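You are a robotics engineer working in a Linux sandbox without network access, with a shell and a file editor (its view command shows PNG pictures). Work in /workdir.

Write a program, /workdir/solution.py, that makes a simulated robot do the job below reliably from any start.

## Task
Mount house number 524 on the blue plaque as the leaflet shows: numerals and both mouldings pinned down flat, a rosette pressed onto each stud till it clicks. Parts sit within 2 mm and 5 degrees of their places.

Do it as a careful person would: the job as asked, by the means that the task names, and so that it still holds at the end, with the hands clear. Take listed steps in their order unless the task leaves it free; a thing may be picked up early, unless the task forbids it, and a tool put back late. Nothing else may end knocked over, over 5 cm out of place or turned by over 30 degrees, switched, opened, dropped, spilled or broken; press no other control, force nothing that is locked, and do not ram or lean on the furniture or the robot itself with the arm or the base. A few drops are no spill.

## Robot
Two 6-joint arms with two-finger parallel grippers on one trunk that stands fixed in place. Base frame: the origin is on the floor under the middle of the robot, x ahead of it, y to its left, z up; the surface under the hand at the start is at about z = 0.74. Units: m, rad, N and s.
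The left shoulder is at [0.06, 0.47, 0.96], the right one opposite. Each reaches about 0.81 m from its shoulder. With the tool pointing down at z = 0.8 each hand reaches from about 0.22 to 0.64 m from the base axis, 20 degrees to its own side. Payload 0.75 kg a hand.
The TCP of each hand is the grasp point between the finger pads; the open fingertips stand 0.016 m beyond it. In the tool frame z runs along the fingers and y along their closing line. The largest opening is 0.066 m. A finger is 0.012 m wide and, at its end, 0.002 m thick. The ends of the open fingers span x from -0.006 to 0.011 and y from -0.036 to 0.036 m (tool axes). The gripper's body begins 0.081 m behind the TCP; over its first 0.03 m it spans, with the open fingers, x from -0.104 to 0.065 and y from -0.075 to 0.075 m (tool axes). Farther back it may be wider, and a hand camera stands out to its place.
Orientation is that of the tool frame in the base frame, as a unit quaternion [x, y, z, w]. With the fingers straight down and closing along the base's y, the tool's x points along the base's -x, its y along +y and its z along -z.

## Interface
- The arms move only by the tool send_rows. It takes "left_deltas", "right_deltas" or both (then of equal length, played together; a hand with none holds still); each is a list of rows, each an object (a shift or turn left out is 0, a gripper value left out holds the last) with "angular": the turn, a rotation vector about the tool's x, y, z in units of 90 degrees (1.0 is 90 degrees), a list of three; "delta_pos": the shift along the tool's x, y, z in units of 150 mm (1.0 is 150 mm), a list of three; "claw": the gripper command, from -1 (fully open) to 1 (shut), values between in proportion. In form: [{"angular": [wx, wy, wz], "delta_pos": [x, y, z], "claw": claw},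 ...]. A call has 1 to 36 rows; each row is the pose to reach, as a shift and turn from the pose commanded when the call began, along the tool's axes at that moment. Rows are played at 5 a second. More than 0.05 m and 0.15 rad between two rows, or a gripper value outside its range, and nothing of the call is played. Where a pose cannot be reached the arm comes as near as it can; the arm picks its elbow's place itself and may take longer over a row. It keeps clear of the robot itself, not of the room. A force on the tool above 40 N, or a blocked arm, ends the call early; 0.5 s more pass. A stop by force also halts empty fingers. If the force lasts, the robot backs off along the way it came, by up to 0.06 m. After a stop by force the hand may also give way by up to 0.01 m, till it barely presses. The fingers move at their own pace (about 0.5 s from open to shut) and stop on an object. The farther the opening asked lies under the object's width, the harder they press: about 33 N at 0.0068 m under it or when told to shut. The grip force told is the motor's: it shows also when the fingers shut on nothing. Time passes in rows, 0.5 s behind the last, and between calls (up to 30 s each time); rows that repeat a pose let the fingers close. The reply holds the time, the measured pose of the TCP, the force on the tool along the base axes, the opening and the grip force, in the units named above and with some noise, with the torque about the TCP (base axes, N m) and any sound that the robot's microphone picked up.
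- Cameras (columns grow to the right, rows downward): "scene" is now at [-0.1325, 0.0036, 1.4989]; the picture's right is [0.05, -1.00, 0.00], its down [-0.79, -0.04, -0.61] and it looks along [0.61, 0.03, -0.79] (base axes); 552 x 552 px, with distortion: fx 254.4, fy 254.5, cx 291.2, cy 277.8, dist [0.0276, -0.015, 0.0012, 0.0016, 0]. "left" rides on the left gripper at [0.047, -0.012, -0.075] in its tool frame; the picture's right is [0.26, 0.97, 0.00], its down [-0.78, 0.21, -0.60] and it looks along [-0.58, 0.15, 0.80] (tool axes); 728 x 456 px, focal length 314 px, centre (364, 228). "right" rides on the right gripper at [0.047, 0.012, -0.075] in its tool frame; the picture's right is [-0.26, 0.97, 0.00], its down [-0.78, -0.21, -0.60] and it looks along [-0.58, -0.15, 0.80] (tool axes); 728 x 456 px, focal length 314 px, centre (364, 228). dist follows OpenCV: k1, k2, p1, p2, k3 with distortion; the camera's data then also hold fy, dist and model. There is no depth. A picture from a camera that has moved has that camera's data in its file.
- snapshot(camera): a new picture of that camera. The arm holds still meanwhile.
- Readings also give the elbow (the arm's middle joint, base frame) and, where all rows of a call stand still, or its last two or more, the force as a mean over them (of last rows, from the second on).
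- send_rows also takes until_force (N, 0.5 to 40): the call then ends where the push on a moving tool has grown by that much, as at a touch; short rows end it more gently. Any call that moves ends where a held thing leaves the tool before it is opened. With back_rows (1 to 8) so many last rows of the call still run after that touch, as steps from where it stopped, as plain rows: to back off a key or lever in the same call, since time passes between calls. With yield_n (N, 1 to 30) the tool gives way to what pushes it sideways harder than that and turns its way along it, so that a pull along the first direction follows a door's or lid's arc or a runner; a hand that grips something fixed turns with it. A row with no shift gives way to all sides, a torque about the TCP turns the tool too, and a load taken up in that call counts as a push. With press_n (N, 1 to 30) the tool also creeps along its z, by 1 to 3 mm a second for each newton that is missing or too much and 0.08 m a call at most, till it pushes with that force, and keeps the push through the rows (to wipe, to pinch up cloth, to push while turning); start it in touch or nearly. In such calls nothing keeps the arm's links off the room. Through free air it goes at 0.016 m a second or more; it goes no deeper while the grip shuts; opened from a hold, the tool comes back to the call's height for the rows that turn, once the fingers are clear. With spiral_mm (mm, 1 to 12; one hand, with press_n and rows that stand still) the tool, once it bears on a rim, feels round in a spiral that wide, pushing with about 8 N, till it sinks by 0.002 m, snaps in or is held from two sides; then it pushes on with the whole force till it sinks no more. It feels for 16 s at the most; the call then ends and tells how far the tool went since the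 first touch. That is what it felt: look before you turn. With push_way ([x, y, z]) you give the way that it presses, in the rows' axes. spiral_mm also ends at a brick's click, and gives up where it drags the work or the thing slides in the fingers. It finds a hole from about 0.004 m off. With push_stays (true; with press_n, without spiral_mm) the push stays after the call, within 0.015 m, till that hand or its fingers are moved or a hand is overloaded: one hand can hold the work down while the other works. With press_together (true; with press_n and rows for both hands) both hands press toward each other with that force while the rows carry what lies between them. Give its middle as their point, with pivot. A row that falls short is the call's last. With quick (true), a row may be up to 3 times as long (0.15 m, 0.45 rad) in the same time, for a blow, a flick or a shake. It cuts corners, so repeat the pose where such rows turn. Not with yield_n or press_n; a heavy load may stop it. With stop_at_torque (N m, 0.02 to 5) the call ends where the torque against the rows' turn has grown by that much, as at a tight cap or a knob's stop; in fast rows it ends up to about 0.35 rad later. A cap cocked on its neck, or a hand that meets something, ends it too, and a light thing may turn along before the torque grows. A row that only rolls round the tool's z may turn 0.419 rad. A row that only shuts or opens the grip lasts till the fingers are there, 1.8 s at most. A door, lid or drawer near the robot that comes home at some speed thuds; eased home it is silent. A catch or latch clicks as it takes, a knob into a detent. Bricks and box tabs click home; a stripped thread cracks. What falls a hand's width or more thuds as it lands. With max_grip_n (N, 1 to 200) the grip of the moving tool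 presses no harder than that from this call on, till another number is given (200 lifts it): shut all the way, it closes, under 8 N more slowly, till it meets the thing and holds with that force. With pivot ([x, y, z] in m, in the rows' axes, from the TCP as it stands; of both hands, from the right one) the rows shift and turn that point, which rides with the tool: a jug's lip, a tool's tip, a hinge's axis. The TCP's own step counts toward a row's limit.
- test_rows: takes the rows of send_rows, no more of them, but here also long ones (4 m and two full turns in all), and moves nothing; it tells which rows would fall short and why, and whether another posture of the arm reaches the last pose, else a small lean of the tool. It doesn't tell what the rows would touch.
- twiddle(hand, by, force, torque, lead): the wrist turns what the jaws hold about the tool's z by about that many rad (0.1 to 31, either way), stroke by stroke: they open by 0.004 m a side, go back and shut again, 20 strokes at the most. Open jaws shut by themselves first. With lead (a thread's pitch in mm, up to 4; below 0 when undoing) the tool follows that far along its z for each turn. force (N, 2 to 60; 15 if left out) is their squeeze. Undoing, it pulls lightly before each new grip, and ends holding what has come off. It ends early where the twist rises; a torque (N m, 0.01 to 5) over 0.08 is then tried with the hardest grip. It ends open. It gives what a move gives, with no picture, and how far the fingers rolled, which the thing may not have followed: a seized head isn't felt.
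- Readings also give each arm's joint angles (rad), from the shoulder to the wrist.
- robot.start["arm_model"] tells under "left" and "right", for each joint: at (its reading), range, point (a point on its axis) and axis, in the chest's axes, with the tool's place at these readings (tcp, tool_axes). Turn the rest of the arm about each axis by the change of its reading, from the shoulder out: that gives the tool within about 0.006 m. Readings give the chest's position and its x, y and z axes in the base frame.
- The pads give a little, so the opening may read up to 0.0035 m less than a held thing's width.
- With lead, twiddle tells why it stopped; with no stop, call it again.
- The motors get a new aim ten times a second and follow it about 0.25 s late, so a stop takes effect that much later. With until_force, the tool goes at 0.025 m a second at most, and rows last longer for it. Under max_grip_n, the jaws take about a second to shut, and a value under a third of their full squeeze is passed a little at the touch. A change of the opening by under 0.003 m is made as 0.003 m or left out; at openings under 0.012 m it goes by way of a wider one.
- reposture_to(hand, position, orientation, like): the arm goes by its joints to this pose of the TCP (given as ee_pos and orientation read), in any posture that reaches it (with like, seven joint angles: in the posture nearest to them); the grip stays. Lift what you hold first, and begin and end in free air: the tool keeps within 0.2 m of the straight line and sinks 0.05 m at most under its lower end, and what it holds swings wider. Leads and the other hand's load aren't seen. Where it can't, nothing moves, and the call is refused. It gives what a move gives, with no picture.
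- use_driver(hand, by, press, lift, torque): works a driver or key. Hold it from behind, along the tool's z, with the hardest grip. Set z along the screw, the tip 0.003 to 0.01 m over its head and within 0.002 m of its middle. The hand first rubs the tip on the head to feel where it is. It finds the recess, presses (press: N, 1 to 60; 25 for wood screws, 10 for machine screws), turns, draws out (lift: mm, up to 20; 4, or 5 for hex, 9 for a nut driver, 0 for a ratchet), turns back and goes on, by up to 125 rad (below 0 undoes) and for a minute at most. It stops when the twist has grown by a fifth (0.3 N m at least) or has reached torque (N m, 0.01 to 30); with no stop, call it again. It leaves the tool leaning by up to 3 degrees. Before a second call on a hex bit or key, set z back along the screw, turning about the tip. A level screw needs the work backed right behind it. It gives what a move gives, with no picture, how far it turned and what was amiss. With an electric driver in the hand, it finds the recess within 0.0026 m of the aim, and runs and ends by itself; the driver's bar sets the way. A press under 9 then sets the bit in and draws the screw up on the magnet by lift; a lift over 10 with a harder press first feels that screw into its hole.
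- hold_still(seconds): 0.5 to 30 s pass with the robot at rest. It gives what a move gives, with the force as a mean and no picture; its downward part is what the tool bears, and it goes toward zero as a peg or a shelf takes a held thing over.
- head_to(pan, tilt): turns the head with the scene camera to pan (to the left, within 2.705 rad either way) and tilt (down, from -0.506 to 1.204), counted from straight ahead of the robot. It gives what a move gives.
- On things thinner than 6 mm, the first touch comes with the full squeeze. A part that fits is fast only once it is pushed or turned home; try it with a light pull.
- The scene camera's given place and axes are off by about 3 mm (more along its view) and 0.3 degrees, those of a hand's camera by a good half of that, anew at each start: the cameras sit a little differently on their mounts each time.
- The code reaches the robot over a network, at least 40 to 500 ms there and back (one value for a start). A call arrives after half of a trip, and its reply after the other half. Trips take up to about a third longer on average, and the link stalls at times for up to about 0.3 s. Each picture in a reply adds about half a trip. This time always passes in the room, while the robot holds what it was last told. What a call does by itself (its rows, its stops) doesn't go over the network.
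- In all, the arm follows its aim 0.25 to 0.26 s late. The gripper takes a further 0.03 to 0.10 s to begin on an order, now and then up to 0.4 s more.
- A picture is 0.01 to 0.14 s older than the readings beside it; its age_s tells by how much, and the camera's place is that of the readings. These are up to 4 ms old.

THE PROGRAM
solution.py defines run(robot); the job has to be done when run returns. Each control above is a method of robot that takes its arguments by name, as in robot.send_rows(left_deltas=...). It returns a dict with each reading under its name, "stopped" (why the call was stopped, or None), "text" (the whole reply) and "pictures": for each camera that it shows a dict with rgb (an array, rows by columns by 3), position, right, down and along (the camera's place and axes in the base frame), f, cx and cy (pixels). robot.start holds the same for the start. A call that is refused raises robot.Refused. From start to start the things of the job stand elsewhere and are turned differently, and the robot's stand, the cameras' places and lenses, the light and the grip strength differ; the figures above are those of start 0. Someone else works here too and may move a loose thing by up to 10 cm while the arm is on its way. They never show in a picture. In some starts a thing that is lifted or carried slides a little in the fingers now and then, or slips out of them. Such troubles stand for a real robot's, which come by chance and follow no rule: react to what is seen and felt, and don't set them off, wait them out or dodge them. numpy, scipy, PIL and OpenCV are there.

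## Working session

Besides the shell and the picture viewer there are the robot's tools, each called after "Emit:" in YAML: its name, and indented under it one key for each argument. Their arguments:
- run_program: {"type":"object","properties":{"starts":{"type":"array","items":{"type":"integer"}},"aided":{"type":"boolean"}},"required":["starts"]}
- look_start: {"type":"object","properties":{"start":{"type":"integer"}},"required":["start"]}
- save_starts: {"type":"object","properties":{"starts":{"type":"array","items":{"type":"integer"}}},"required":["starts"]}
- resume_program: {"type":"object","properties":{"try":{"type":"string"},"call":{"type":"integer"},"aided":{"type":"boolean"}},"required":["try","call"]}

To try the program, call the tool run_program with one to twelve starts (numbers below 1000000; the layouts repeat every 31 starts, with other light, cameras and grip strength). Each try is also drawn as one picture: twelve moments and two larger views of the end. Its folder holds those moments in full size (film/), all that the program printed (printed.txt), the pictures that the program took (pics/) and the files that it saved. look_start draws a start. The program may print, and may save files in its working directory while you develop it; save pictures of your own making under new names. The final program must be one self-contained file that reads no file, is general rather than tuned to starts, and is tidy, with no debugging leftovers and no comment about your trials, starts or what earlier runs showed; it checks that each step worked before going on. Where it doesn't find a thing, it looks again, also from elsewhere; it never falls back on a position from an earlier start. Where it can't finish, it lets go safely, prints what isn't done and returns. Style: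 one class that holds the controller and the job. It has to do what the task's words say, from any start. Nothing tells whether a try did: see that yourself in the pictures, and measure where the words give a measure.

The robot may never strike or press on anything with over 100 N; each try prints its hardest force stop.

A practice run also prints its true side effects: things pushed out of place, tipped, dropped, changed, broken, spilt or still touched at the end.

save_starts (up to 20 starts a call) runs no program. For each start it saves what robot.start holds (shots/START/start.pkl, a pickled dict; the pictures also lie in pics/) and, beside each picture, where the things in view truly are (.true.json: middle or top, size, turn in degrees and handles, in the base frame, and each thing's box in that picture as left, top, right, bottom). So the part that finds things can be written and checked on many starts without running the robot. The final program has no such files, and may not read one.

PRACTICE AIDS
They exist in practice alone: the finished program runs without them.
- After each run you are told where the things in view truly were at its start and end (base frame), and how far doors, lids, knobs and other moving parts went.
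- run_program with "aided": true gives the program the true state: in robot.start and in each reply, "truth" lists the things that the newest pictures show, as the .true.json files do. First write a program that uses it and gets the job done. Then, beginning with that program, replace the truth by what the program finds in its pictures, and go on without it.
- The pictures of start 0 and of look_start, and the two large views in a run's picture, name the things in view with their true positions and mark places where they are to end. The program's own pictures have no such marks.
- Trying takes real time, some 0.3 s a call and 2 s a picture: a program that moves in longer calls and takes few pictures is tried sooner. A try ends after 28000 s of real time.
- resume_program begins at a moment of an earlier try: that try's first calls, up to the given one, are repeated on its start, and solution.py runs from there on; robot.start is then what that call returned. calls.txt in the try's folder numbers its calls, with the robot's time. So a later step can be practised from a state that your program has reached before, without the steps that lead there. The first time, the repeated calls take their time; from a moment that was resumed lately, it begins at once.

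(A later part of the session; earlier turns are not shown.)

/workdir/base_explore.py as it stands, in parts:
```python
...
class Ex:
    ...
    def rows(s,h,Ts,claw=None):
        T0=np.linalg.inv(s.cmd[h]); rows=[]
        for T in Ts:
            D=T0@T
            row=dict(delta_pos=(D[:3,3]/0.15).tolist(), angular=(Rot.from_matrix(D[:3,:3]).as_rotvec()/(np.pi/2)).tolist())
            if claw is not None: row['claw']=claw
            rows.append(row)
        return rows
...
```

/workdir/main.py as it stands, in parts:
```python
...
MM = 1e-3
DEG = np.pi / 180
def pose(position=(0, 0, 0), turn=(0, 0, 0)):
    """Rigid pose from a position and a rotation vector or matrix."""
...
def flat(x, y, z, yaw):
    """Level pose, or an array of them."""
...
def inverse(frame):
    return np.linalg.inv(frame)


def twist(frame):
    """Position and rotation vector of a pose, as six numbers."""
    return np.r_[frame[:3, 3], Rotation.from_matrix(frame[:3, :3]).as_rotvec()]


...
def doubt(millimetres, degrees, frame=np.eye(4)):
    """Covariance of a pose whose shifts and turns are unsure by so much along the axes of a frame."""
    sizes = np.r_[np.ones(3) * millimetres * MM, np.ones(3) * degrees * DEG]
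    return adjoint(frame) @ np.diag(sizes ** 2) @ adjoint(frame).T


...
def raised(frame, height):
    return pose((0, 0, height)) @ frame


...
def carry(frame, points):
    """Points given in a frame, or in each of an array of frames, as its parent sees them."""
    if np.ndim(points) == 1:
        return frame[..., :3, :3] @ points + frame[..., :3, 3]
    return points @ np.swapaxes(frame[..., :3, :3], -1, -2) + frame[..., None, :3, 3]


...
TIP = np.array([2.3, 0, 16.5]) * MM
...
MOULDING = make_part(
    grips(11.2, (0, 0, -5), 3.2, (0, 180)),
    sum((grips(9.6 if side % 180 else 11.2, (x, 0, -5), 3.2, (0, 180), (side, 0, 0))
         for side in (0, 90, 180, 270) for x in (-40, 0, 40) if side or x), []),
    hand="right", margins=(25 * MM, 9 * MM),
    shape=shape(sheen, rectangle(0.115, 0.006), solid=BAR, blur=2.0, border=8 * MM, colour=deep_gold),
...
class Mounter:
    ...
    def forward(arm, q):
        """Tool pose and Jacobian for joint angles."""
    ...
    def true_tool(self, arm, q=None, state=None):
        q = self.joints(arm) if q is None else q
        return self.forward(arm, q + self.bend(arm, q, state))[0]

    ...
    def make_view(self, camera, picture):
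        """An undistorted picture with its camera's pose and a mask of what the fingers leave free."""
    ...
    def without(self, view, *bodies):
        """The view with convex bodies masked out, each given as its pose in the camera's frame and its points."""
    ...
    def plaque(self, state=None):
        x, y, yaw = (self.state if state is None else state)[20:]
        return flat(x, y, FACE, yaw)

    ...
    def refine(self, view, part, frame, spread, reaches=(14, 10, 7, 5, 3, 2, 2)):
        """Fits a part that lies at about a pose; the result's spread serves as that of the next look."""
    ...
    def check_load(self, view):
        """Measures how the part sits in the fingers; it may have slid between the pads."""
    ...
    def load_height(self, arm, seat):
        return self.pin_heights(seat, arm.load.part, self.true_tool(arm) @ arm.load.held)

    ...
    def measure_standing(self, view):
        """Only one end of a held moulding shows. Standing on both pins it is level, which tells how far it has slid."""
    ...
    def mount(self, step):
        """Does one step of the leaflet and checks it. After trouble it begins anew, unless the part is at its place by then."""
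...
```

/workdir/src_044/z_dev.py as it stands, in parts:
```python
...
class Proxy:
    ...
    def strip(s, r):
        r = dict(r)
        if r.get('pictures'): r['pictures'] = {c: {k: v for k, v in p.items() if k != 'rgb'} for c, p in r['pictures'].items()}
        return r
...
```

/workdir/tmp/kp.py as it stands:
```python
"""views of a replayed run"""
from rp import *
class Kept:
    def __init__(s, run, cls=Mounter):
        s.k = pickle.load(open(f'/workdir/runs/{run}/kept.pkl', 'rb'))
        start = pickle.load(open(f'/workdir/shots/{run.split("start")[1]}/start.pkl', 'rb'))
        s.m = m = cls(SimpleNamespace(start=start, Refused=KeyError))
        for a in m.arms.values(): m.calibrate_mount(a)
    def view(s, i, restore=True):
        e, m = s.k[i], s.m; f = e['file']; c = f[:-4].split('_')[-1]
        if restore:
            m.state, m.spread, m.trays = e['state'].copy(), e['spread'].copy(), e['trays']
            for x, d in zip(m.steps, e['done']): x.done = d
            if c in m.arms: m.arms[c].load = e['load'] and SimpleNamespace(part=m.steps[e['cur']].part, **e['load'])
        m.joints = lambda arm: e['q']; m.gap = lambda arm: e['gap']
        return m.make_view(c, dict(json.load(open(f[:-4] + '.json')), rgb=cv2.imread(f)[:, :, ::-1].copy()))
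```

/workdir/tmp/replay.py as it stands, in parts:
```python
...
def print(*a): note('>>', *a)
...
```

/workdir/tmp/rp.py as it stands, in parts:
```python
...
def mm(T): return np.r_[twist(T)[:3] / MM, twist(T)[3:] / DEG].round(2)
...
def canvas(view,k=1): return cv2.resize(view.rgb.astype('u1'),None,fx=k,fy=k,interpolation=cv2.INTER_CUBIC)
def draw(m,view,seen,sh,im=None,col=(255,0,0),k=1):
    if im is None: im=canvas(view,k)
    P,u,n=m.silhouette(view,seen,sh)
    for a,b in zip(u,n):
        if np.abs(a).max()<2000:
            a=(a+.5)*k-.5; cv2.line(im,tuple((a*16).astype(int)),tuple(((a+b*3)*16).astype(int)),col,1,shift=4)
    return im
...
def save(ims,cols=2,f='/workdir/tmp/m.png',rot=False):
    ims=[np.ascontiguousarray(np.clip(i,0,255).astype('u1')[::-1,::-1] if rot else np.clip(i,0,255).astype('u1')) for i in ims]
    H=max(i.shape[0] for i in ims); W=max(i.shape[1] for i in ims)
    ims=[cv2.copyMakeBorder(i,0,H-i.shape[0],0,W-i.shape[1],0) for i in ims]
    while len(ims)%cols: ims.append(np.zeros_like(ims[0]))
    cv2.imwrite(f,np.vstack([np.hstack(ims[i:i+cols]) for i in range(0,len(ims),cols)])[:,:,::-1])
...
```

```bash
cd /workdir && cat > tmp/t33.py <<'E'
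from rp import *
from kp import Kept
import multiprocessing as mp
H = pickle.load(open('holds.pkl', 'rb'))
start = pickle.load(open('/workdir/shots/88/start.pkl', 'rb'))
def kept_hold(run, lo, hi):
    K = Kept(run); ks = [i for i in sorted(K.k) if lo <= i <= hi]; nx = dict(zip(sorted(K.k), sorted(K.k)[1:] + [max(K.k)]))
    return dict(run=run, hand='right', step=K.k[ks[0]]['cur'], mount=K.m.arms['right'].mount, views=[dict(i=i, file=K.k[i]['file'], q=K.k[i]['q'], gap=K.k[i]['gap'], load=K.k[i]['load'], state=K.k[nx[i]]['state'], pic=json.load(open(K.k[i]['file'][:-4] + '.json'))) for i in ks])
def views(m, h):
    arm = m.arms[h['hand']]; arm.mount = h['mount']
    l = h['views'][min(1, len(h['views']) - 1)]['load']; l0 = h['views'][0]['load']
    arm.load = SimpleNamespace(part=MOULDING, **dict(l0 if (inverse(l0['taken']) @ l['taken'])[2, 2] > .7 else l)); arm.load.held = arm.load.taken
    zs = [m.forward(arm, e['q'])[0][2, 3] for e in h['views']] + [9]
    for k, e in enumerate(h['views']):
        m.joints = lambda arm: e['q']; m.gap = lambda arm: e['gap']; m.state = e['state']
        v = m.make_view(h['hand'], dict(e['pic'], rgb=cv2.imread(e['file'])[:, :, ::-1].copy()))
        seat = max([m.steps[h['step']].seat @ flat(0, 0, 0, t) for t in (0, np.pi)], key=lambda s: (inverse(m.plaque() @ s) @ m.true_tool(arm) @ arm.load.held)[0, 0])
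        yield e, v, seat, k > 2 and zs[k] < zs[k - 1] and zs[k] < zs[k + 1]
def play(cls, h):
    m = cls(SimpleNamespace(start=start, Refused=KeyError)); rows = []
    for e, v, seat, low in views(m, h):
        try: m.check_load(v)
        except RuntimeError: pass
        st = low and m.load_height(v.arm, seat).mean() > 6.5 * MM
        if st: m.measure_standing(v)
        l = v.arm.load; tip = inverse(l.held) @ pose(TIP)
        rows.append(np.r_[e['i'], low + st * 1, mm(inverse(m.plaque() @ seat) @ m.true_tool(v.arm) @ l.held)[[0, 1, 2, 4]], tip[:3, 3] / MM, np.arcsin(l.held[2, 0]) / DEG, l.unseen])
    return np.array(rows)
def good(h):
    t = open(f'/workdir/runs/{h["run"]}/notes.txt').read().split('\n'); last = h['views'][-1]['i']
    nxt = [l for l in t if l[:4].strip().isdigit() and int(l[:4]) >= last and ('>>' in l or 'put down' in l)]
    return len(h['views']) >= 4 and nxt and nxt[0].endswith('moulding: mounted')
def summary(cls, name):
    G = [h for h in H if good(h)]
    with mp.Pool(2) as p: R = p.starmap(play, [(cls, h) for h in G])
    E = np.array([r[-1, 2:6] for r in R]); D = np.array([r[-1, 6:9] - r[-2, 6:9] for r in R])
    print(name, len(G), 'final err x y z pitch: median', np.median(E, 0).round(2), 'mad', (1.48 * np.median(np.abs(E - np.median(E, 0)), 0)).round(2), 'rms', np.sqrt((E ** 2).mean(0)).round(2), 'unseen', sum(r[:, -1].max() > 0 for r in R))
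    print('   worst', [(h['run'], e.round(1).tolist()) for h, e in zip(G, E) if np.abs(e * [1, 1, .8, 1.5]).max() > 2.5])
if __name__ == '__main__': summary(Mounter, 'old')
E
cd tmp && time python3 t33.py
```

```text
old 0 final err x y z pitch: median nan mad nan rms nan unseen 0
   worst []
numpy/_core/fromnumeric.py:3860: RuntimeWarning: Mean of empty slice.
  return _methods._mean(a, axis=axis, dtype=dtype,
numpy/_core/_methods.py:144: RuntimeWarning: invalid value encountered in scalar divide
  ret = ret.dtype.type(ret / rcount)
/workdir/tmp/t33.py:37: RuntimeWarning: Mean of empty slice.
  print(name, len(G), 'final err x y z pitch: median', np.median(E, 0).round(2), 'mad', (1.48 * np.median(np.abs(E - np.median(E, 0)), 0)).round(2), 'rms', np.sqrt((E ** 2).mean(0)).round(2), 'unseen', sum(r[:, -1].max() > 0 for r in R))

real	0m0.748s
user	0m0.812s
sys	0m0.097s
```

```bash
cd /workdir/tmp && sed -i "s/nxt\[0\].endswith('moulding: mounted')/nxt[0].strip().endswith('moulding: mounted')/" t33.py && time python3 t33.py
```

```text
old 85 final err x y z pitch: median [-0.11 -0.15 -0.02  0.  ] mad [0.89 0.46 0.99 0.36] rms [1.42 0.46 1.32 0.67] unseen 0
   worst [('034_start45', [6.6, -0.4, -0.0, 1.6]), ('036_start25', [-6.0, -1.4, 2.8, 0.7]), ('036_start29', [-0.7, -0.7, 3.6, -0.4]), ('037_start48', [-1.7, -1.0, -4.4, -2.3]), ('037_start51', [-3.3, -1.4, -4.4, -2.5]), ('044_start77', [-2.3, -0.2, 3.2, 0.1])]
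real	0m37.223s
user	1m10.460s
sys	0m0.595s
```

```bash
cd /workdir/tmp && cat > t34.py <<'E'
from t33 import *
class New(Mounter):
    SY = 0.05; YAW = 0.1; Y0 = 0
    def __init__(m, r):
        super().__init__(r); MOULDING.loose = ((0.6, m.SY, 1), (0.3, 2, m.YAW))
    def measure_standing(self, view):
        load = view.arm.load
        frame = self.true_tool(view.arm, view.q) @ load.held
        level = raised(frame @ pose(turn=(0, frame[2, 0], 0)), FACE - load.part.pins[0, 2] - frame[2, 3])
        found = self.refine(view, load.part, level, doubt((8, 0.5, 0.2), (0.3, 0.05, 0.4)))
        if found.support > 0.6 and found.sides[:2].max() >= 2:
            load.taken = load.held = load.held @ pose(*np.split(twist(inverse(frame) @ found.frame) * [1, 0, 1, 0, 1, 0], 2))
class New2(New): YAW = 0.4
class New3(New): SY = 0.1
if __name__ == '__main__':
    for c in (New, New2, New3): summary(c, c.__name__)
    h = kept_hold('045_start88', 127, 199)
    for c in (New, New2, New3): print(play(c, h).round(1)[:10])
E
time python3 t34.py
```

```text
New 85 final err x y z pitch: median [ 0.08 -0.23 -0.69 -0.1 ] mad [1.36 0.41 0.47 0.4 ] rms [4.15 0.45 1.16 0.83] unseen 0
   worst [('034_start40', [8.2, 0.7, -1.6, 2.0]), ('034_start42', [4.9, -0.3, -1.3, 0.9]), ('034_start46', [-4.6, -0.2, -0.6, -0.8]), ('036_start25', [-10.3, -0.2, 6.5, -1.8]), ('036_start29', [22.4, 0.3, -1.0, -0.6]), ('036_start29', [11.0, -0.0, 0.9, 2.3]), ('037_start50', [-6.0, -0.6, -0.6, -1.4]), ('037_start51', [3.2, -0.7, -1.1, 1.1]), ('037_start54', [-6.0, -0.9, -0.2, -1.2]), ('037_start55', [5.7, 0.6, -0.7, 1.8]), ('037_start57', [5.3, -0.1, -0.8, 0.6]), ('037_start58', [-2.7, -0.7, -0.9, -0.5]), ('037_start59', [5.2, 0.0, -1.2, 1.1]), ('038_start3', [-12.4, -0.7, -0.4, -3.5]), ('044_start62', [-4.8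, -0.0, -0.4, -1.4]), ('044_start73', [4.8, -0.5, -0.8, 0.9]), ('044_start73', [4.3, -0.6, -0.6, 0.9]), ('044_start74', [-3.8, 0.4, -1.2, -0.5]), ('044_start77', [-7.2, -0.6, 1.8, 2.2]), ('044_start77', [6.3, -0.8, -0.9, 1.4]), ('044_start79', [-7.5, -0.2, -1.0, -1.7]), ('044_start79', [-2.8, -0.6, -1.2, -0.8]), ('046_start84', [-2.8, -0.8, -1.1, -1.0])]
New2 85 final err x y z pitch: median [-0.04 -0.23 -0.6  -0.06] mad [1.08 0.44 0.46 0.3 ] rms [2.91 0.45 1.28 0.75] unseen 0
   worst [('034_start40', [8.1, 0.7, -1.5, 1.9]), ('035_start25', [-6.7, -0.5, 1.6, -1.9]), ('036_start25', [5.3, 0.0, 9.0, -0.0]), ('036_start29', [-13.3, 0.0, 0.9, -2.7]), ('037_start51', [-2.7, -0.7, -0.5, -0.3]), ('037_start52', [6.5, -0.4, -0.3, 2.0]), ('037_start53', [-5.9, -0.8, -0.9, -1.4]), ('037_start55', [5.8, 0.6, -0.4, 1.7]), ('037_start56', [-5.3, 0.1, -0.8, -1.5]), ('037_start58', [4.1, -0.7, -1.2, 0.8]), ('044_start77', [-3.1, -0.6, 1.9, -0.8]), ('044_start77', [-12.8, -0.8, -1.1, -3.7])]
New3 85 final err x y z pitch: median [-0.04 -0.27 -0.73 -0.11] mad [1.67 0.44 0.41 0.43] rms [4.09 0.46 1.11 0.83] unseen 0
   worst [('034_start42', [4.9, -0.3, -1.4, 0.9]), ('034_start45', [-5.1, -0.2, -1.1, -1.2]), ('034_start46', [-5.7, -0.3, -0.4, -1.9]), ('035_start10', [-2.6, 0.3, -1.3, -1.0]), ('036_start25', [-20.2, -0.6, 5.5, -2.9]), ('036_start29', [15.8, 0.3, -0.7, -0.7]), ('036_start29', [2.6, -0.0, 0.9, 0.7]), ('037_start51', [-3.0, -0.6, -0.4, -0.3]), ('037_start53', [-5.8, -0.8, -0.7, -1.2]), ('037_start54', [-6.0, -0.9, -0.2, -1.2]), ('037_start57', [5.3, -0.0, -0.7, 0.8]), ('037_start58', [-2.7, -0.6, -0.8, -0.4]), ('037_start59', [5.2, 0.0, -1.3, 1.0]), ('037_start59', [7.0, -0.1, -0.9, 1.4]), ('038_start3', [-12.5, -0.7, -0.6, -3.3]), ('044_start62', [-4.8, -0.1, -0.6, -1.5]),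 ('044_start73', [4.3, -0.6, -1.0, 0.7]), ('044_start73', [4.3, -0.6, -0.6, 0.9]), ('044_start74', [-3.7, 0.4, -0.9, -0.6]), ('044_start77', [-7.5, -0.6, 1.8, 2.4]), ('044_start77', [7.5, -0.8, -2.1, 1.2]), ('044_start79', [-7.5, -0.2, -1.0, -1.6]), ('046_start84', [-2.8, -0.9, -1.5, -1.2])]
[[ 127.     0.   136.3 -243.    42.9    0.7   -1.2    0.    -4.7   16.8    0. ]
 [ 129.     0.     3.9    1.7   45.8    0.6   -1.     0.    -5.4   17.1    0. ]
 [ 132.     0.     3.3   -0.8   13.4    0.6   -0.9    0.    -5.7   17.     0. ]
 [ 137.     2.    -6.    -0.     9.1    0.     4.6    0.    -7.4   19.     0. ]
 [ 139.     0.    -5.9    0.4   28.9    0.2    4.4    0.    -6.6   19.1    0. ]
 [ 142.     0.    -7.6   -1.2   13.8   -1.6    4.4    0.    -6.7   19.1    0. ]
 [ 147.     2.    -8.1   -0.6    9.1    0.     7.2    0.    -7.9   21.1    0. ]
 [ 149.     0.    -8.8   -0.2   28.2   -0.3    7.3    0.    -7.1   20.6    0. ]
 [ 152.     0.   -13.    -2.5   12.4   -1.8    7.3    0.    -7.    20.7    0. ]
 [ 157.     2.    -8.4   -0.4    9.1   -0.     7.1    0.    -8.1   23.2    0. ]]
[[ 127.     0.   135.  -242.3   43.8    0.6    0.4   -0.    -5.6   16.9    0. ]
 [ 129.     0.     2.5    1.8   46.7    0.7    0.5   -0.    -6.2   17.2    0. ]
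 [ 132.     0.     1.9   -0.7   14.     0.7    0.5   -0.    -6.2   17.1    0. ]
 [ 137.     2.    -7.8   -0.     9.1    0.     6.4    0.    -7.4   19.     0. ]
 [ 139.     0.   -14.3    0.2   28.2   -1.7   12.6    0.1   -6.4   17.2    0. ]
 [ 142.     0.   -16.    -1.5   12.8   -3.5   12.6    0.1   -6.4   17.2    0. ]
 [ 147.     2.    -8.6   -0.7    9.1   -0.     7.7    0.1   -7.9   21.1    0. ]
 [ 149.     0.    -9.    -0.3   27.9   -0.5    7.4    0.1   -6.8   20.4    0. ]
 [ 152.     0.   -13.2   -2.6   12.2   -2.1    7.5    0.1   -6.9   20.4    0. ]
 [ 157.     2.    -8.4   -0.5    9.1   -0.     7.1    0.1   -8.1   23.2    0. ]]
[[ 127.     0.   136.3 -243.    42.9    0.6   -1.2    0.    -4.7   16.8    0. ]
 [ 129.     0.     3.3    1.8   47.8    1.3   -0.2    0.    -7.3   17.8    0. ]
 [ 132.     0.     3.5   -0.8   13.     0.6   -1.1    0.1   -5.3   17.     0. ]
 [ 137.     2.    -6.8   -0.1    9.1    0.     5.4    0.1   -7.4   19.     0. ]
 [ 139.     0.    -6.7    0.4   28.7   -0.1    5.2    0.1   -6.5   18.8    0. ]
 [ 142.     0.    -8.4   -1.3   13.6   -1.8    5.2    0.1   -6.5   18.8    0. ]
 [ 147.     2.    -8.1   -0.6    9.1    0.     7.2    0.1   -7.9   21.1    0. ]
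 [ 149.     0.    -8.8   -0.3   28.    -0.4    7.3    0.1   -6.9   20.5    0. ]
 [ 152.     0.   -13.    -2.5   12.2   -2.     7.3    0.1   -6.8   20.5    0. ]
 [ 157.     2.    -8.4   -0.4    9.1   -0.     7.1    0.1   -8.1   23.2    0. ]]
real	5m48.060s
user	9m54.816s
sys	0m1.541s
```

```bash
cd /workdir/tmp && cat > t34.py <<'E'
from t33 import *
WALL = np.array([(x, y, z) for x in np.linspace(-240, 60, 6) for y in (6, 10) for z in (0, 25)]) * MM
class New(Mounter):
    SY = 0.05; YAW = 0.4; SZ = 1
    def __init__(m, r):
        super().__init__(r); MOULDING.loose = ((0.6, m.SY, m.SZ), (0.3, 2, m.YAW))
    def hv(m, view): return m.without(view, (inverse(view.arm.mount), WALL * (1, np.sign(view.arm.mount[1, 3]), 1)))
    def check_load(m, view): super().check_load(m.hv(view))
    def measure_standing(self, view):
        load = view.arm.load
        frame = self.true_tool(view.arm, view.q) @ load.held
        level = raised(frame @ pose(turn=(0, frame[2, 0], 0)), FACE - load.part.pins[0, 2] - frame[2, 3])
        found = self.refine(self.hv(view), load.part, level, doubt((8, 0.5, 0.2), (0.3, 0.05, 0.4)))
        if found.support > 0.6 and found.sides[:2].max() >= 2:
            load.taken = load.held = view.arm.mount @ found.seen
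class New2(New): SZ = 2; YAW = 0.25
if __name__ == '__main__':
    for c in (New, New2): summary(c, c.__name__)
    h = kept_hold('045_start88', 127, 199)
    for c in (New, New2): print(play(c, h).round(1)[:10])
    h = kept_hold('045_start84', 192, 204)
    for c in (New, New2): print(play(c, h).round(1)[:10])
E
time python3 t34.py
```

```text
New 85 final err x y z pitch: median [-0.08 -0.23 -0.55 -0.06] mad [1.01 0.38 0.52 0.21] rms [2.03 0.42 1.02 0.49] unseen 0
   worst [('034_start47', [-5.6, -0.2, -0.8, -1.3]), ('035_start25', [5.8, -0.5, 1.2, 1.3]), ('036_start1', [6.5, 0.1, -1.1, 2.1]), ('036_start25', [-5.4, -0.4, 6.1, -0.8]), ('036_start29', [-7.7, -0.0, 1.1, -1.8]), ('037_start51', [-2.8, -0.5, 0.0, -0.1]), ('037_start55', [8.2, 0.8, 1.2, 1.9]), ('044_start79', [-2.9, -0.4, -0.2, -0.3])]
New2 85 final err x y z pitch: median [-0.05 -0.23 -0.46 -0.03] mad [1.01 0.38 0.53 0.19] rms [2.79 0.42 1.03 0.59] unseen 0
   worst [('034_start43', [7.2, 0.6, -0.8, 1.6]), ('035_start25', [-6.8, -0.6, 1.2, -1.0]), ('036_start25', [-11.8, -0.4, 6.2, -1.8]), ('036_start29', [17.0, 0.3, -0.6, 3.4]), ('037_start51', [-2.8, -0.5, -0.0, -0.1]), ('044_start62', [-6.4, -0.3, 0.6, -2.4]), ('044_start77', [-2.6, -0.2, 3.0, -0.5]), ('044_start79', [-2.9, -0.4, -0.2, -0.4])]
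[[ 127.     0.   135.  -242.3   43.9    0.6    0.4   -0.    -5.7   16.8    0. ]
 [ 129.     0.     2.4    1.8   47.     0.7    0.6   -0.    -6.5   17.2    0. ]
 [ 132.     0.     1.9   -0.7   14.1   -0.3    0.5   -0.    -6.3   16.2    0. ]
 [ 137.     2.    -2.2    0.     8.4   -1.4    0.6   -0.    -6.7   17.6    0. ]
 [ 139.     0.    -1.7    0.4   28.8    1.     0.3   -0.    -6.6   19.8    0. ]
 [ 142.     0.    -3.4   -1.2   13.8   -0.9    0.3    0.    -6.6   19.8    0. ]
 [ 147.     2.    -1.3   -0.5    8.1    0.6    0.5    0.    -6.8   21.7    0. ]
 [ 149.     0.    -1.8   -0.2   27.9    0.7    0.5    0.    -6.7   21.6    0. ]
 [ 152.     0.    -6.1   -2.4   12.5   -0.9    0.5    0.    -6.9   21.6    0. ]
 [ 157.     2.    -2.    -0.3    8.3   -0.4    0.7    0.    -7.2   22.8    0. ]]
[[ 127.     0.   135.1 -242.4   43.7    0.     0.2   -0.    -5.5   16.2    0. ]
 [ 129.     0.     2.7    1.7   46.     0.2    0.2    0.    -5.5   16.7    0. ]
 [ 132.     0.     2.    -0.7   13.8    0.1    0.3    0.    -6.1   16.6    0. ]
 [ 137.     2.    -8.3   -0.1    8.1   -0.6    6.8    0.    -6.4   18.4    0. ]
 [ 139.     0.    -8.4    0.4   28.6   -0.4    6.8    0.    -6.4   18.5    0. ]
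 [ 142.     0.   -10.1   -1.3   13.4   -2.2    6.9    0.    -6.5   18.5    0. ]
 [ 147.     2.    -7.9   -0.3    9.1   -0.     7.    -0.3   -7.8   21.1    0. ]
 [ 149.     0.    -8.4    0.    28.8    0.2    7.    -0.3   -7.7   21.1    0. ]
 [ 152.     0.   -12.7   -2.2   13.3   -1.4    7.    -0.3   -7.8   21.1    0. ]
 [ 157.     2.    -8.6   -0.1    9.2   -0.1    7.2   -0.3   -8.1   23.1    0. ]]
[[ 192.     0.    -2.2 -310.5   51.6    2.6   -5.4    0.   -11.1   12.     0. ]
 [ 194.     0.     6.6    3.8   50.     2.7   -5.3    0.   -11.5   12.3    0. ]
 [ 197.     0.     7.3    0.    17.9    3.    -5.2    0.   -11.9   12.4    0. ]
 [ 204.     2.     8.4    0.8    7.2    5.4   -5.4    0.   -12.4   15.     0. ]]
[[ 192.     0.    -6.6 -307.1   52.3    1.9    0.     0.   -11.2   11.2    0. ]
 [ 194.     0.     1.     3.9   50.4    1.7    0.1    0.   -11.6   11.2    0. ]
 [ 197.     0.     2.2    0.1   18.5    2.3   -0.2    0.   -12.3   11.6    0. ]
 [ 204.     2.     3.2    0.9    8.     4.6   -0.3    0.1  -12.8   14.2    0. ]]
real	0m59.883s
user	1m37.288s
sys	0m0.963s
```

```bash
cd /workdir/tmp && cat > t35.py <<'E'
from t34 import *
ims = []
for h in H:
    if h['run'] in ('034_start47', '036_start1', '037_start55', '034_start43', '044_start62', '035_start25') and good(h):
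        m = New2(SimpleNamespace(start=start, Refused=KeyError)) if h['run'] in ('034_start43', '044_start62') else New(SimpleNamespace(start=start, Refused=KeyError))
        for e, v, seat, low in views(m, h):
            l = v.arm.load; t = l.taken; w = m.hv(v)
            f = m.refine(w, MOULDING, m.true_tool(v.arm, v.q) @ t, doubt(*MOULDING.loose, inverse(t) @ pose(TIP - (0, 0, 3 * MM))))
            m.check_load(v)
            if l.taken is not t:
                print(h['run'], e['i'], f.support, f.sides, f.shown, mm(inverse(t) @ v.arm.mount @ f.seen), mm(inverse(t) @ l.taken))
                im = canvas(w, 2); im[cv2.resize(w.free, None, fx=2, fy=2, interpolation=0) == 0] //= 2
                ims.append(draw(m, w, f.seen, MOULDING.shape, im, k=2)[:800, 480:880])
save(ims, 5)
E
python3 t35.py
```

```text
034_start43 144 0.7961165048543689 [ 0  0 82  0] 103 [-0.15 -0.   -1.    0.   -0.28  0.02] [ 6.42  0.03 -1.01  0.02  1.95  0.36]
034_start47 153 0.5742574257425742 [ 5  0  0 54] 101 [ 0.12  0.01 -0.46 -0.02  1.01  0.18] [ 0.54 -0.   -3.6  -0.01 -0.41  0.09]
034_start47 178 0.6237623762376238 [ 5  0  0 59] 101 [ 0.12  0.01 -0.52 -0.01  1.    0.04] [-5.86  0.   -2.33 -0.03 -1.16  0.17]
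035_start25 271 0.8333333333333334 [ 0  0 85  0] 102 [-0.19 -0.01 -0.8   0.01 -2.5   0.29] [ 5.27 -0.02 -0.76 -0.01 -5.32 -0.25]
035_start25 274 0.9489795918367347 [ 0  0 93  0] 98 [0.11 0.01 0.69 0.   0.05 0.  ] [0.61 0.06 0.38 0.06 2.84 0.61]
036_start1 501 0.6320754716981132 [ 8  0  2 57] 106 [-0.02  0.01  0.31 -0.03 -0.72 -0.32] [ 1.45  0.01  4.66 -0.06  2.01 -0.64]
036_start1 507 0.7757009345794392 [ 7  0  3 73] 107 [-0.12  0.02 -0.86 -0.04  0.   -0.06] [-0.88 -0.02 -2.88  0.03 -1.19 -0.02]
037_start55 259 0.8921568627450981 [ 0  0 91  0] 102 [-0.05  0.    0.46 -0.01 -0.72  0.11] [-0.78  0.03  0.33 -0.03 -3.21 -0.49]
037_start55 290 0.7425742574257426 [ 0  6 70  0] 101 [-0.11 -0.01 -0.89  0.02 -1.07 -0.05] [ 0.01  0.02 -2.72 -0.   -0.19 -0.04]
044_start62 161 0.9108910891089109 [ 0  0  0 92] 101 [-0.29 -0.    1.32  0.   -1.26 -0.08] [ 0.28 -0.01  1.26 -0.07  0.48 -0.44]
044_start62 206 0.9292929292929293 [ 1  0  0 91] 99 [-0.2  -0.    0.72 -0.   -1.15 -0.08] [-6.23  0.    0.58 -0.   -1.18 -0.07]
044_start62 216 0.9479166666666666 [ 0  0  0 91] 96 [-0.08 -0.    0.8   0.    0.11  0.01] [-0.66 -0.05  0.61 -0.02 -1.64  0.37]
```

View /workdir/tmp/m.png

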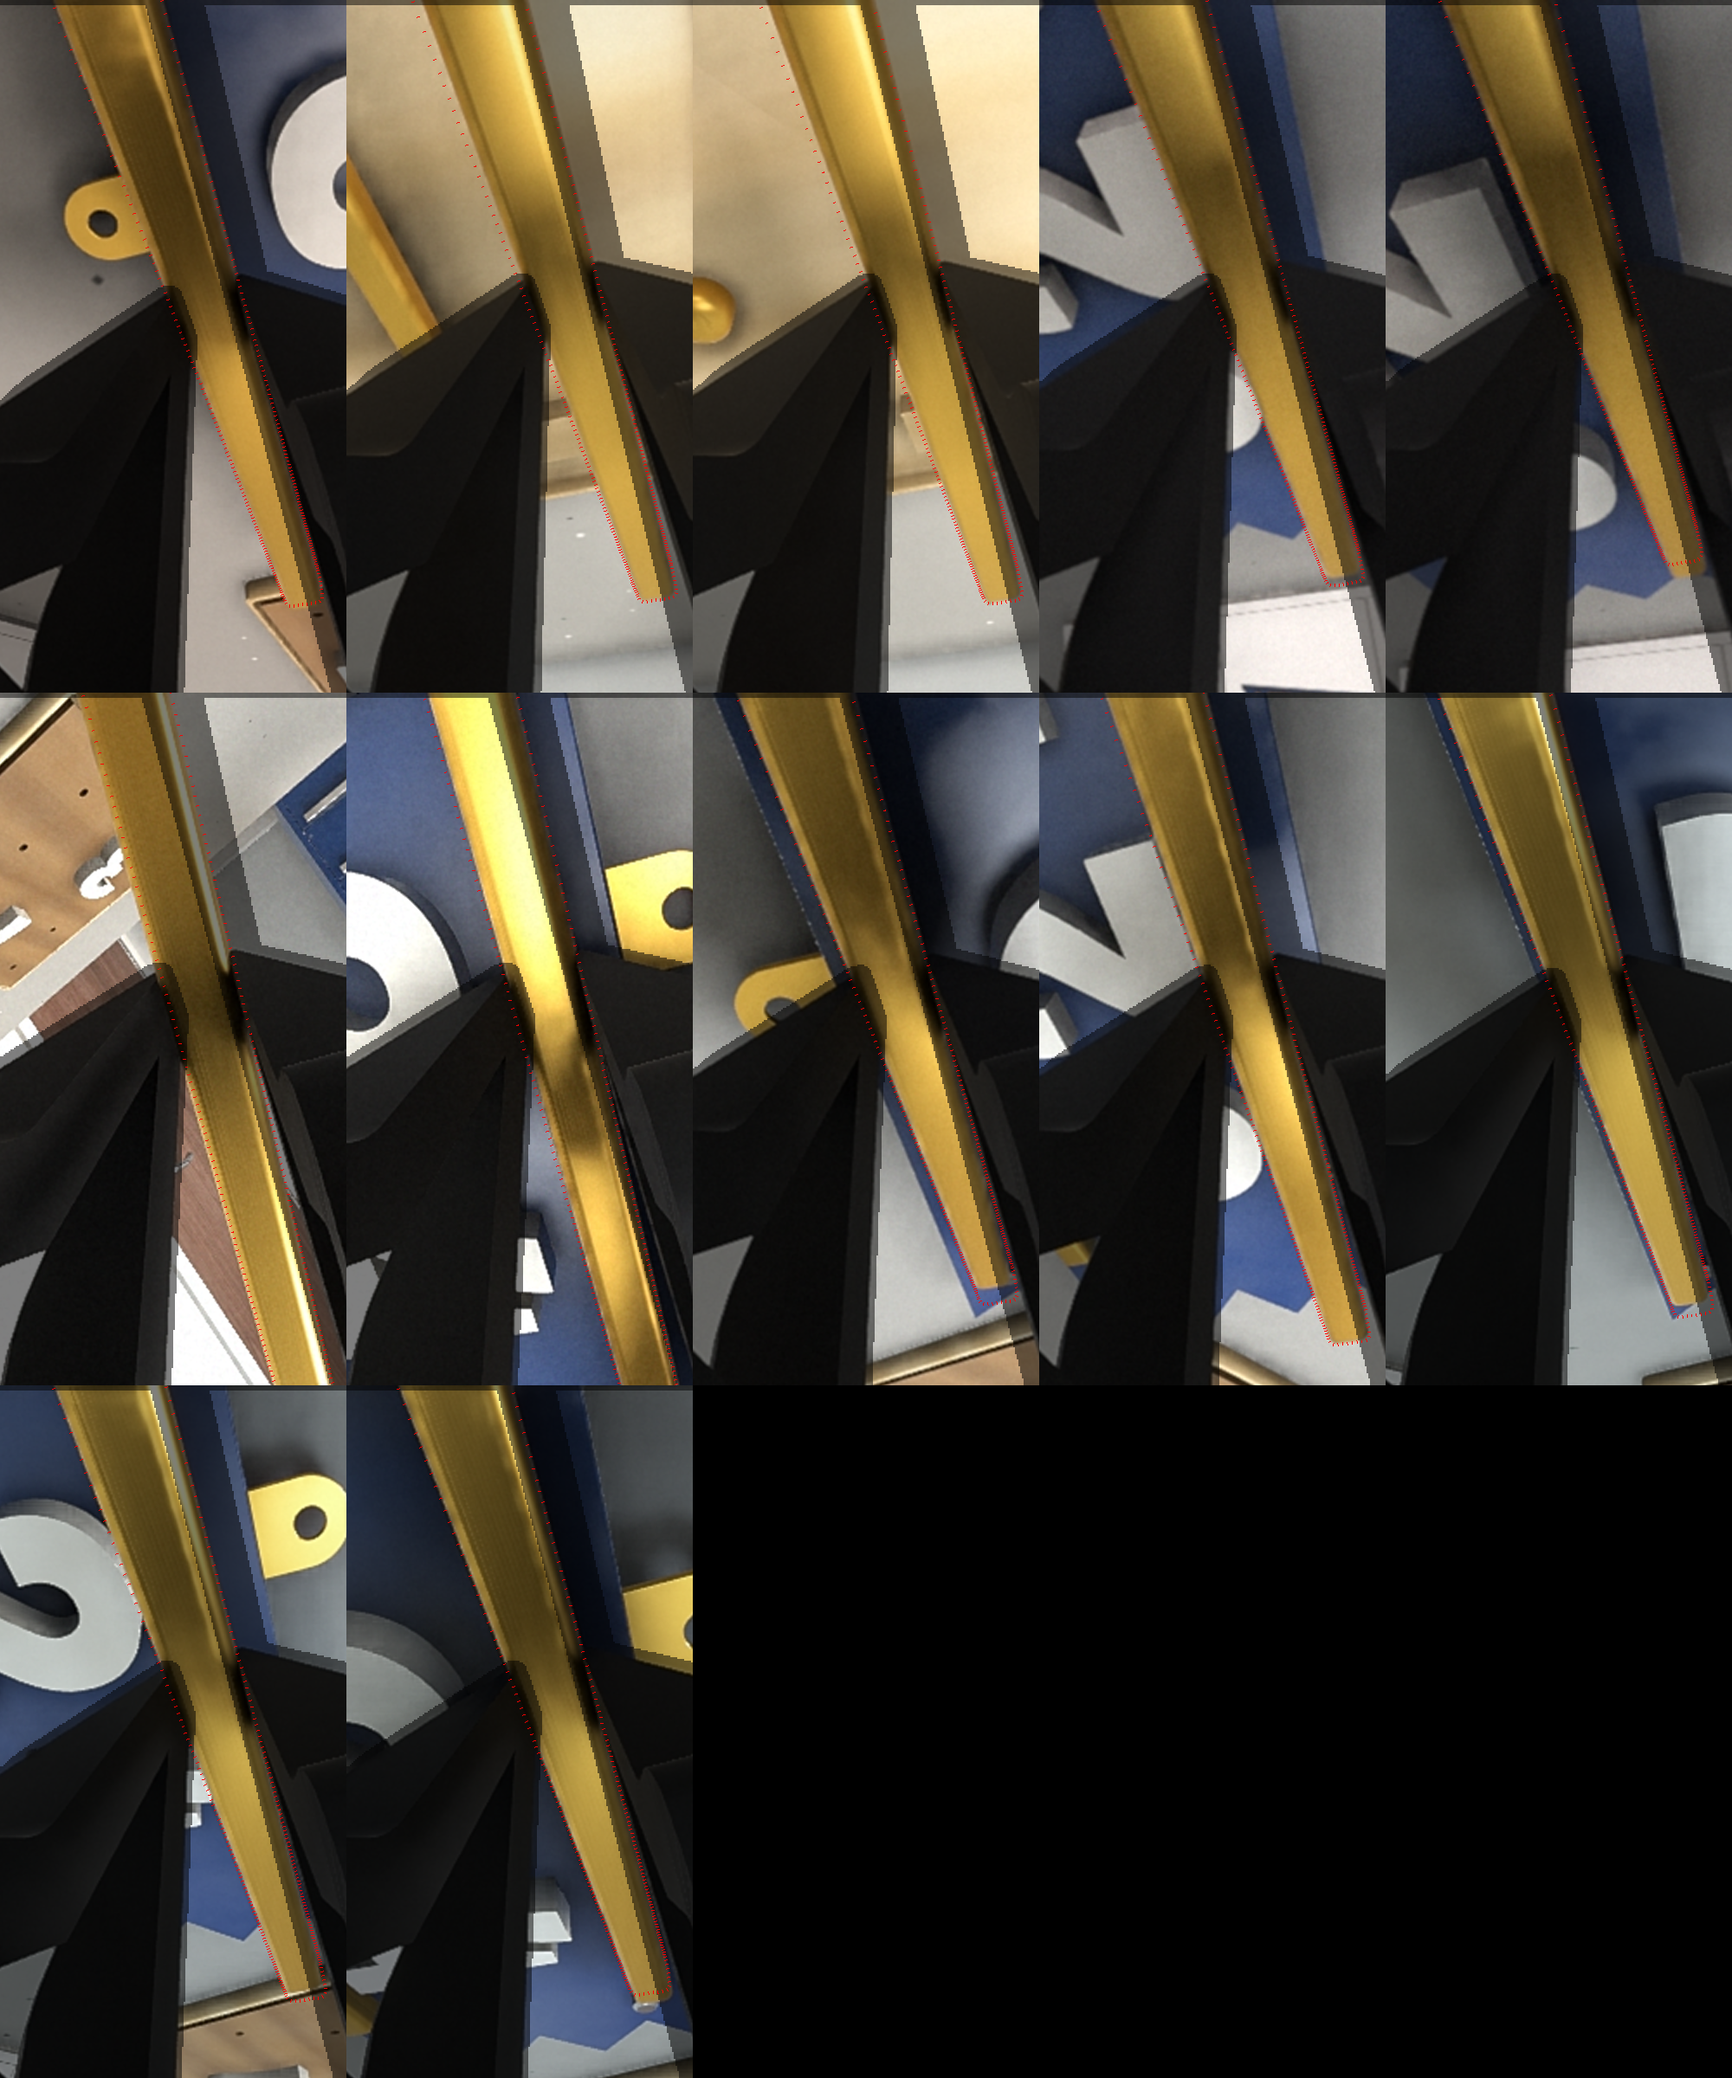

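```bash
cd /workdir/tmp && cat > t34.py <<'E'
from t33 import *
WALL = np.array([(x, y, z) for x in np.linspace(-240, 60, 6) for y in (6, 10) for z in (0, 25)]) * MM
class New(Mounter):
    YAW = 0.4; SZ = 2; Y0 = 0.0
    def check_load(m, view):
        super().check_load(view); arm = view.arm; load = arm.load
        if load.unseen: return
        centred = pose((0, m.Y0 * MM - carry(load.taken, np.array([0, 0, -THICK / 2]))[1], 0)) @ load.taken
        view = m.without(view, (inverse(arm.mount), WALL * (1, np.sign(arm.mount[1, 3]), 1)))
        spread = doubt((0.6, 0.05, m.SZ), (0.3, 2, m.YAW), inverse(centred) @ pose(TIP))
        f = m.fit([(view, MOULDING.shape, np.eye(4))], inverse(arm.mount) @ centred, spread, (5, 3, 2), start=inverse(arm.mount) @ load.held)
        m.f2 = f
        load.held = arm.mount @ f.seen
    def measure_standing(self, view):
        load = view.arm.load
        frame = self.true_tool(view.arm, view.q) @ load.held
        level = raised(frame @ pose(turn=(0, frame[2, 0], 0)), FACE - load.part.pins[0, 2] - frame[2, 3])
        eye = inverse(self.true_tool(view.arm, view.q) @ view.arm.mount)
        found = self.fit([(view, MOULDING.shape, np.eye(4))], eye @ level, doubt((8, 0.5, 0.2), (0.3, 0.05, 0.4)), (7, 5, 3, 2), start=eye @ frame)
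        if found.support > 0.6 and found.sides[:2].max() >= 2:
            load.taken = load.held = view.arm.mount @ found.seen
class New2(New): YAW = 0.8
if __name__ == '__main__':
    for c in (New, New2): summary(c, c.__name__)
    h = kept_hold('045_start88', 127, 199)
    for c in (New, New2): print(play(c, h).round(1)[:10])
    h = kept_hold('045_start84', 192, 204)
    for c in (New, New2): print(play(c, h).round(1)[:10])
E
time python3 t34.py
```

```text
New 85 final err x y z pitch: median [-0.01 -0.23 -0.57 -0.03] mad [0.98 0.43 0.44 0.3 ] rms [2.93 0.45 1.26 0.54] unseen 0
   worst [('034_start45', [6.7, -0.6, -0.6, 1.3]), ('036_start25', [7.4, 0.4, 9.0, -0.0]), ('036_start29', [22.6, 0.3, -0.7, 3.4]), ('037_start51', [-3.0, -0.6, -0.7, -0.5]), ('038_start3', [6.1, -0.2, -0.3, 1.5])]
New2 85 final err x y z pitch: median [-0.03 -0.23 -0.56  0.  ] mad [0.96 0.43 0.44 0.28] rms [2.94 0.45 1.26 0.63] unseen 0
   worst [('034_start45', [6.8, -0.6, -0.6, 1.3]), ('036_start25', [7.4, 0.4, 9.0, -0.0]), ('036_start29', [22.6, 0.4, -0.7, 4.4]), ('037_start51', [-2.8, -0.6, -0.6, -0.4]), ('038_start3', [6.1, -0.2, -0.3, 1.6])]
[[ 127.     0.   135.1 -242.4   43.6    0.5    0.2   -0.    -5.4   16.7    0. ]
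 [ 129.     0.     2.6    1.8   46.4    0.5    0.3   -0.    -5.9   17.     0. ]
 [ 132.     0.     2.    -0.7   14.    -0.2    0.4   -0.    -6.2   16.3    0. ]
 [ 137.     2.    -7.2    0.3    9.1    0.     5.8   -0.3   -7.4   19.     0. ]
 [ 139.     0.    -7.1    0.4   28.7   -0.     5.6    0.    -6.5   18.9    0. ]
 [ 142.     0.    -8.8   -1.3   13.6   -1.8    5.6    0.    -6.6   18.9    0. ]
 [ 147.     2.    -8.1   -0.2    9.1    0.     7.2   -0.4   -7.9   21.1    0. ]
 [ 149.     0.    -8.3   -0.2   28.    -0.     6.8    0.    -6.9   20.9    0. ]
 [ 152.     0.   -12.6   -2.5   12.4   -1.7    6.9    0.    -7.    20.8    0. ]
 [ 157.     2.    -8.3   -0.     9.1    0.     7.    -0.3   -8.1   23.2    0. ]]
[[ 127.     0.   135.2 -242.4   43.6    0.6    0.2   -0.    -5.4   16.8    0. ]
 [ 129.     0.     2.6    1.8   46.4    0.5    0.3   -0.    -5.9   17.     0. ]
 [ 132.     0.     2.1   -0.7   13.9    0.7    0.4   -0.    -6.1   17.1    0. ]
 [ 137.     2.    -7.2    0.3    9.1    0.     5.8   -0.3   -7.4   19.     0. ]
 [ 139.     0.    -7.1    0.4   28.7   -0.1    5.6    0.    -6.5   18.8    0. ]
 [ 142.     0.    -8.8   -1.3   13.6   -1.8    5.6    0.    -6.6   18.8    0. ]
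 [ 147.     2.    -8.1   -0.2    9.1    0.     7.2   -0.4   -7.9   21.1    0. ]
 [ 149.     0.    -8.3   -0.2   28.    -0.2    6.9    0.    -6.9   20.7    0. ]
 [ 152.     0.   -12.6   -2.5   12.4   -1.8    6.9    0.    -7.    20.7    0. ]
 [ 157.     2.    -8.4   -0.     9.1    0.     7.1   -0.3   -8.1   23.2    0. ]]
[[ 192.     0.    -7.7 -306.3   52.6   -1.2    0.8    0.   -11.5    8.     0. ]
 [ 194.     0.    -0.2    3.8   50.2   -1.1    0.8    0.   -11.4    8.4    0. ]
 [ 197.     0.     0.4    0.1   18.3   -1.2    0.9    0.   -12.1    8.2    0. ]
 [ 204.     2.     1.8    0.9    7.8    1.3    0.3    0.   -12.5   10.9    0. ]]
[[ 192.     0.    -7.5 -306.5   52.5    1.2    1.     0.   -11.4   10.6    0. ]
 [ 194.     0.     0.2    3.8   48.6    0.5    0.7    0.    -9.8   10.1    0. ]
 [ 197.     0.     0.6    0.1   18.2    0.8    1.1    0.   -12.    10.1    0. ]
 [ 204.     2.   -18.     1.2    9.1    0.    19.9   -0.4  -13.8    9.6    0. ]]
real	1m9.484s
user	2m6.385s
sys	0m0.828s
```

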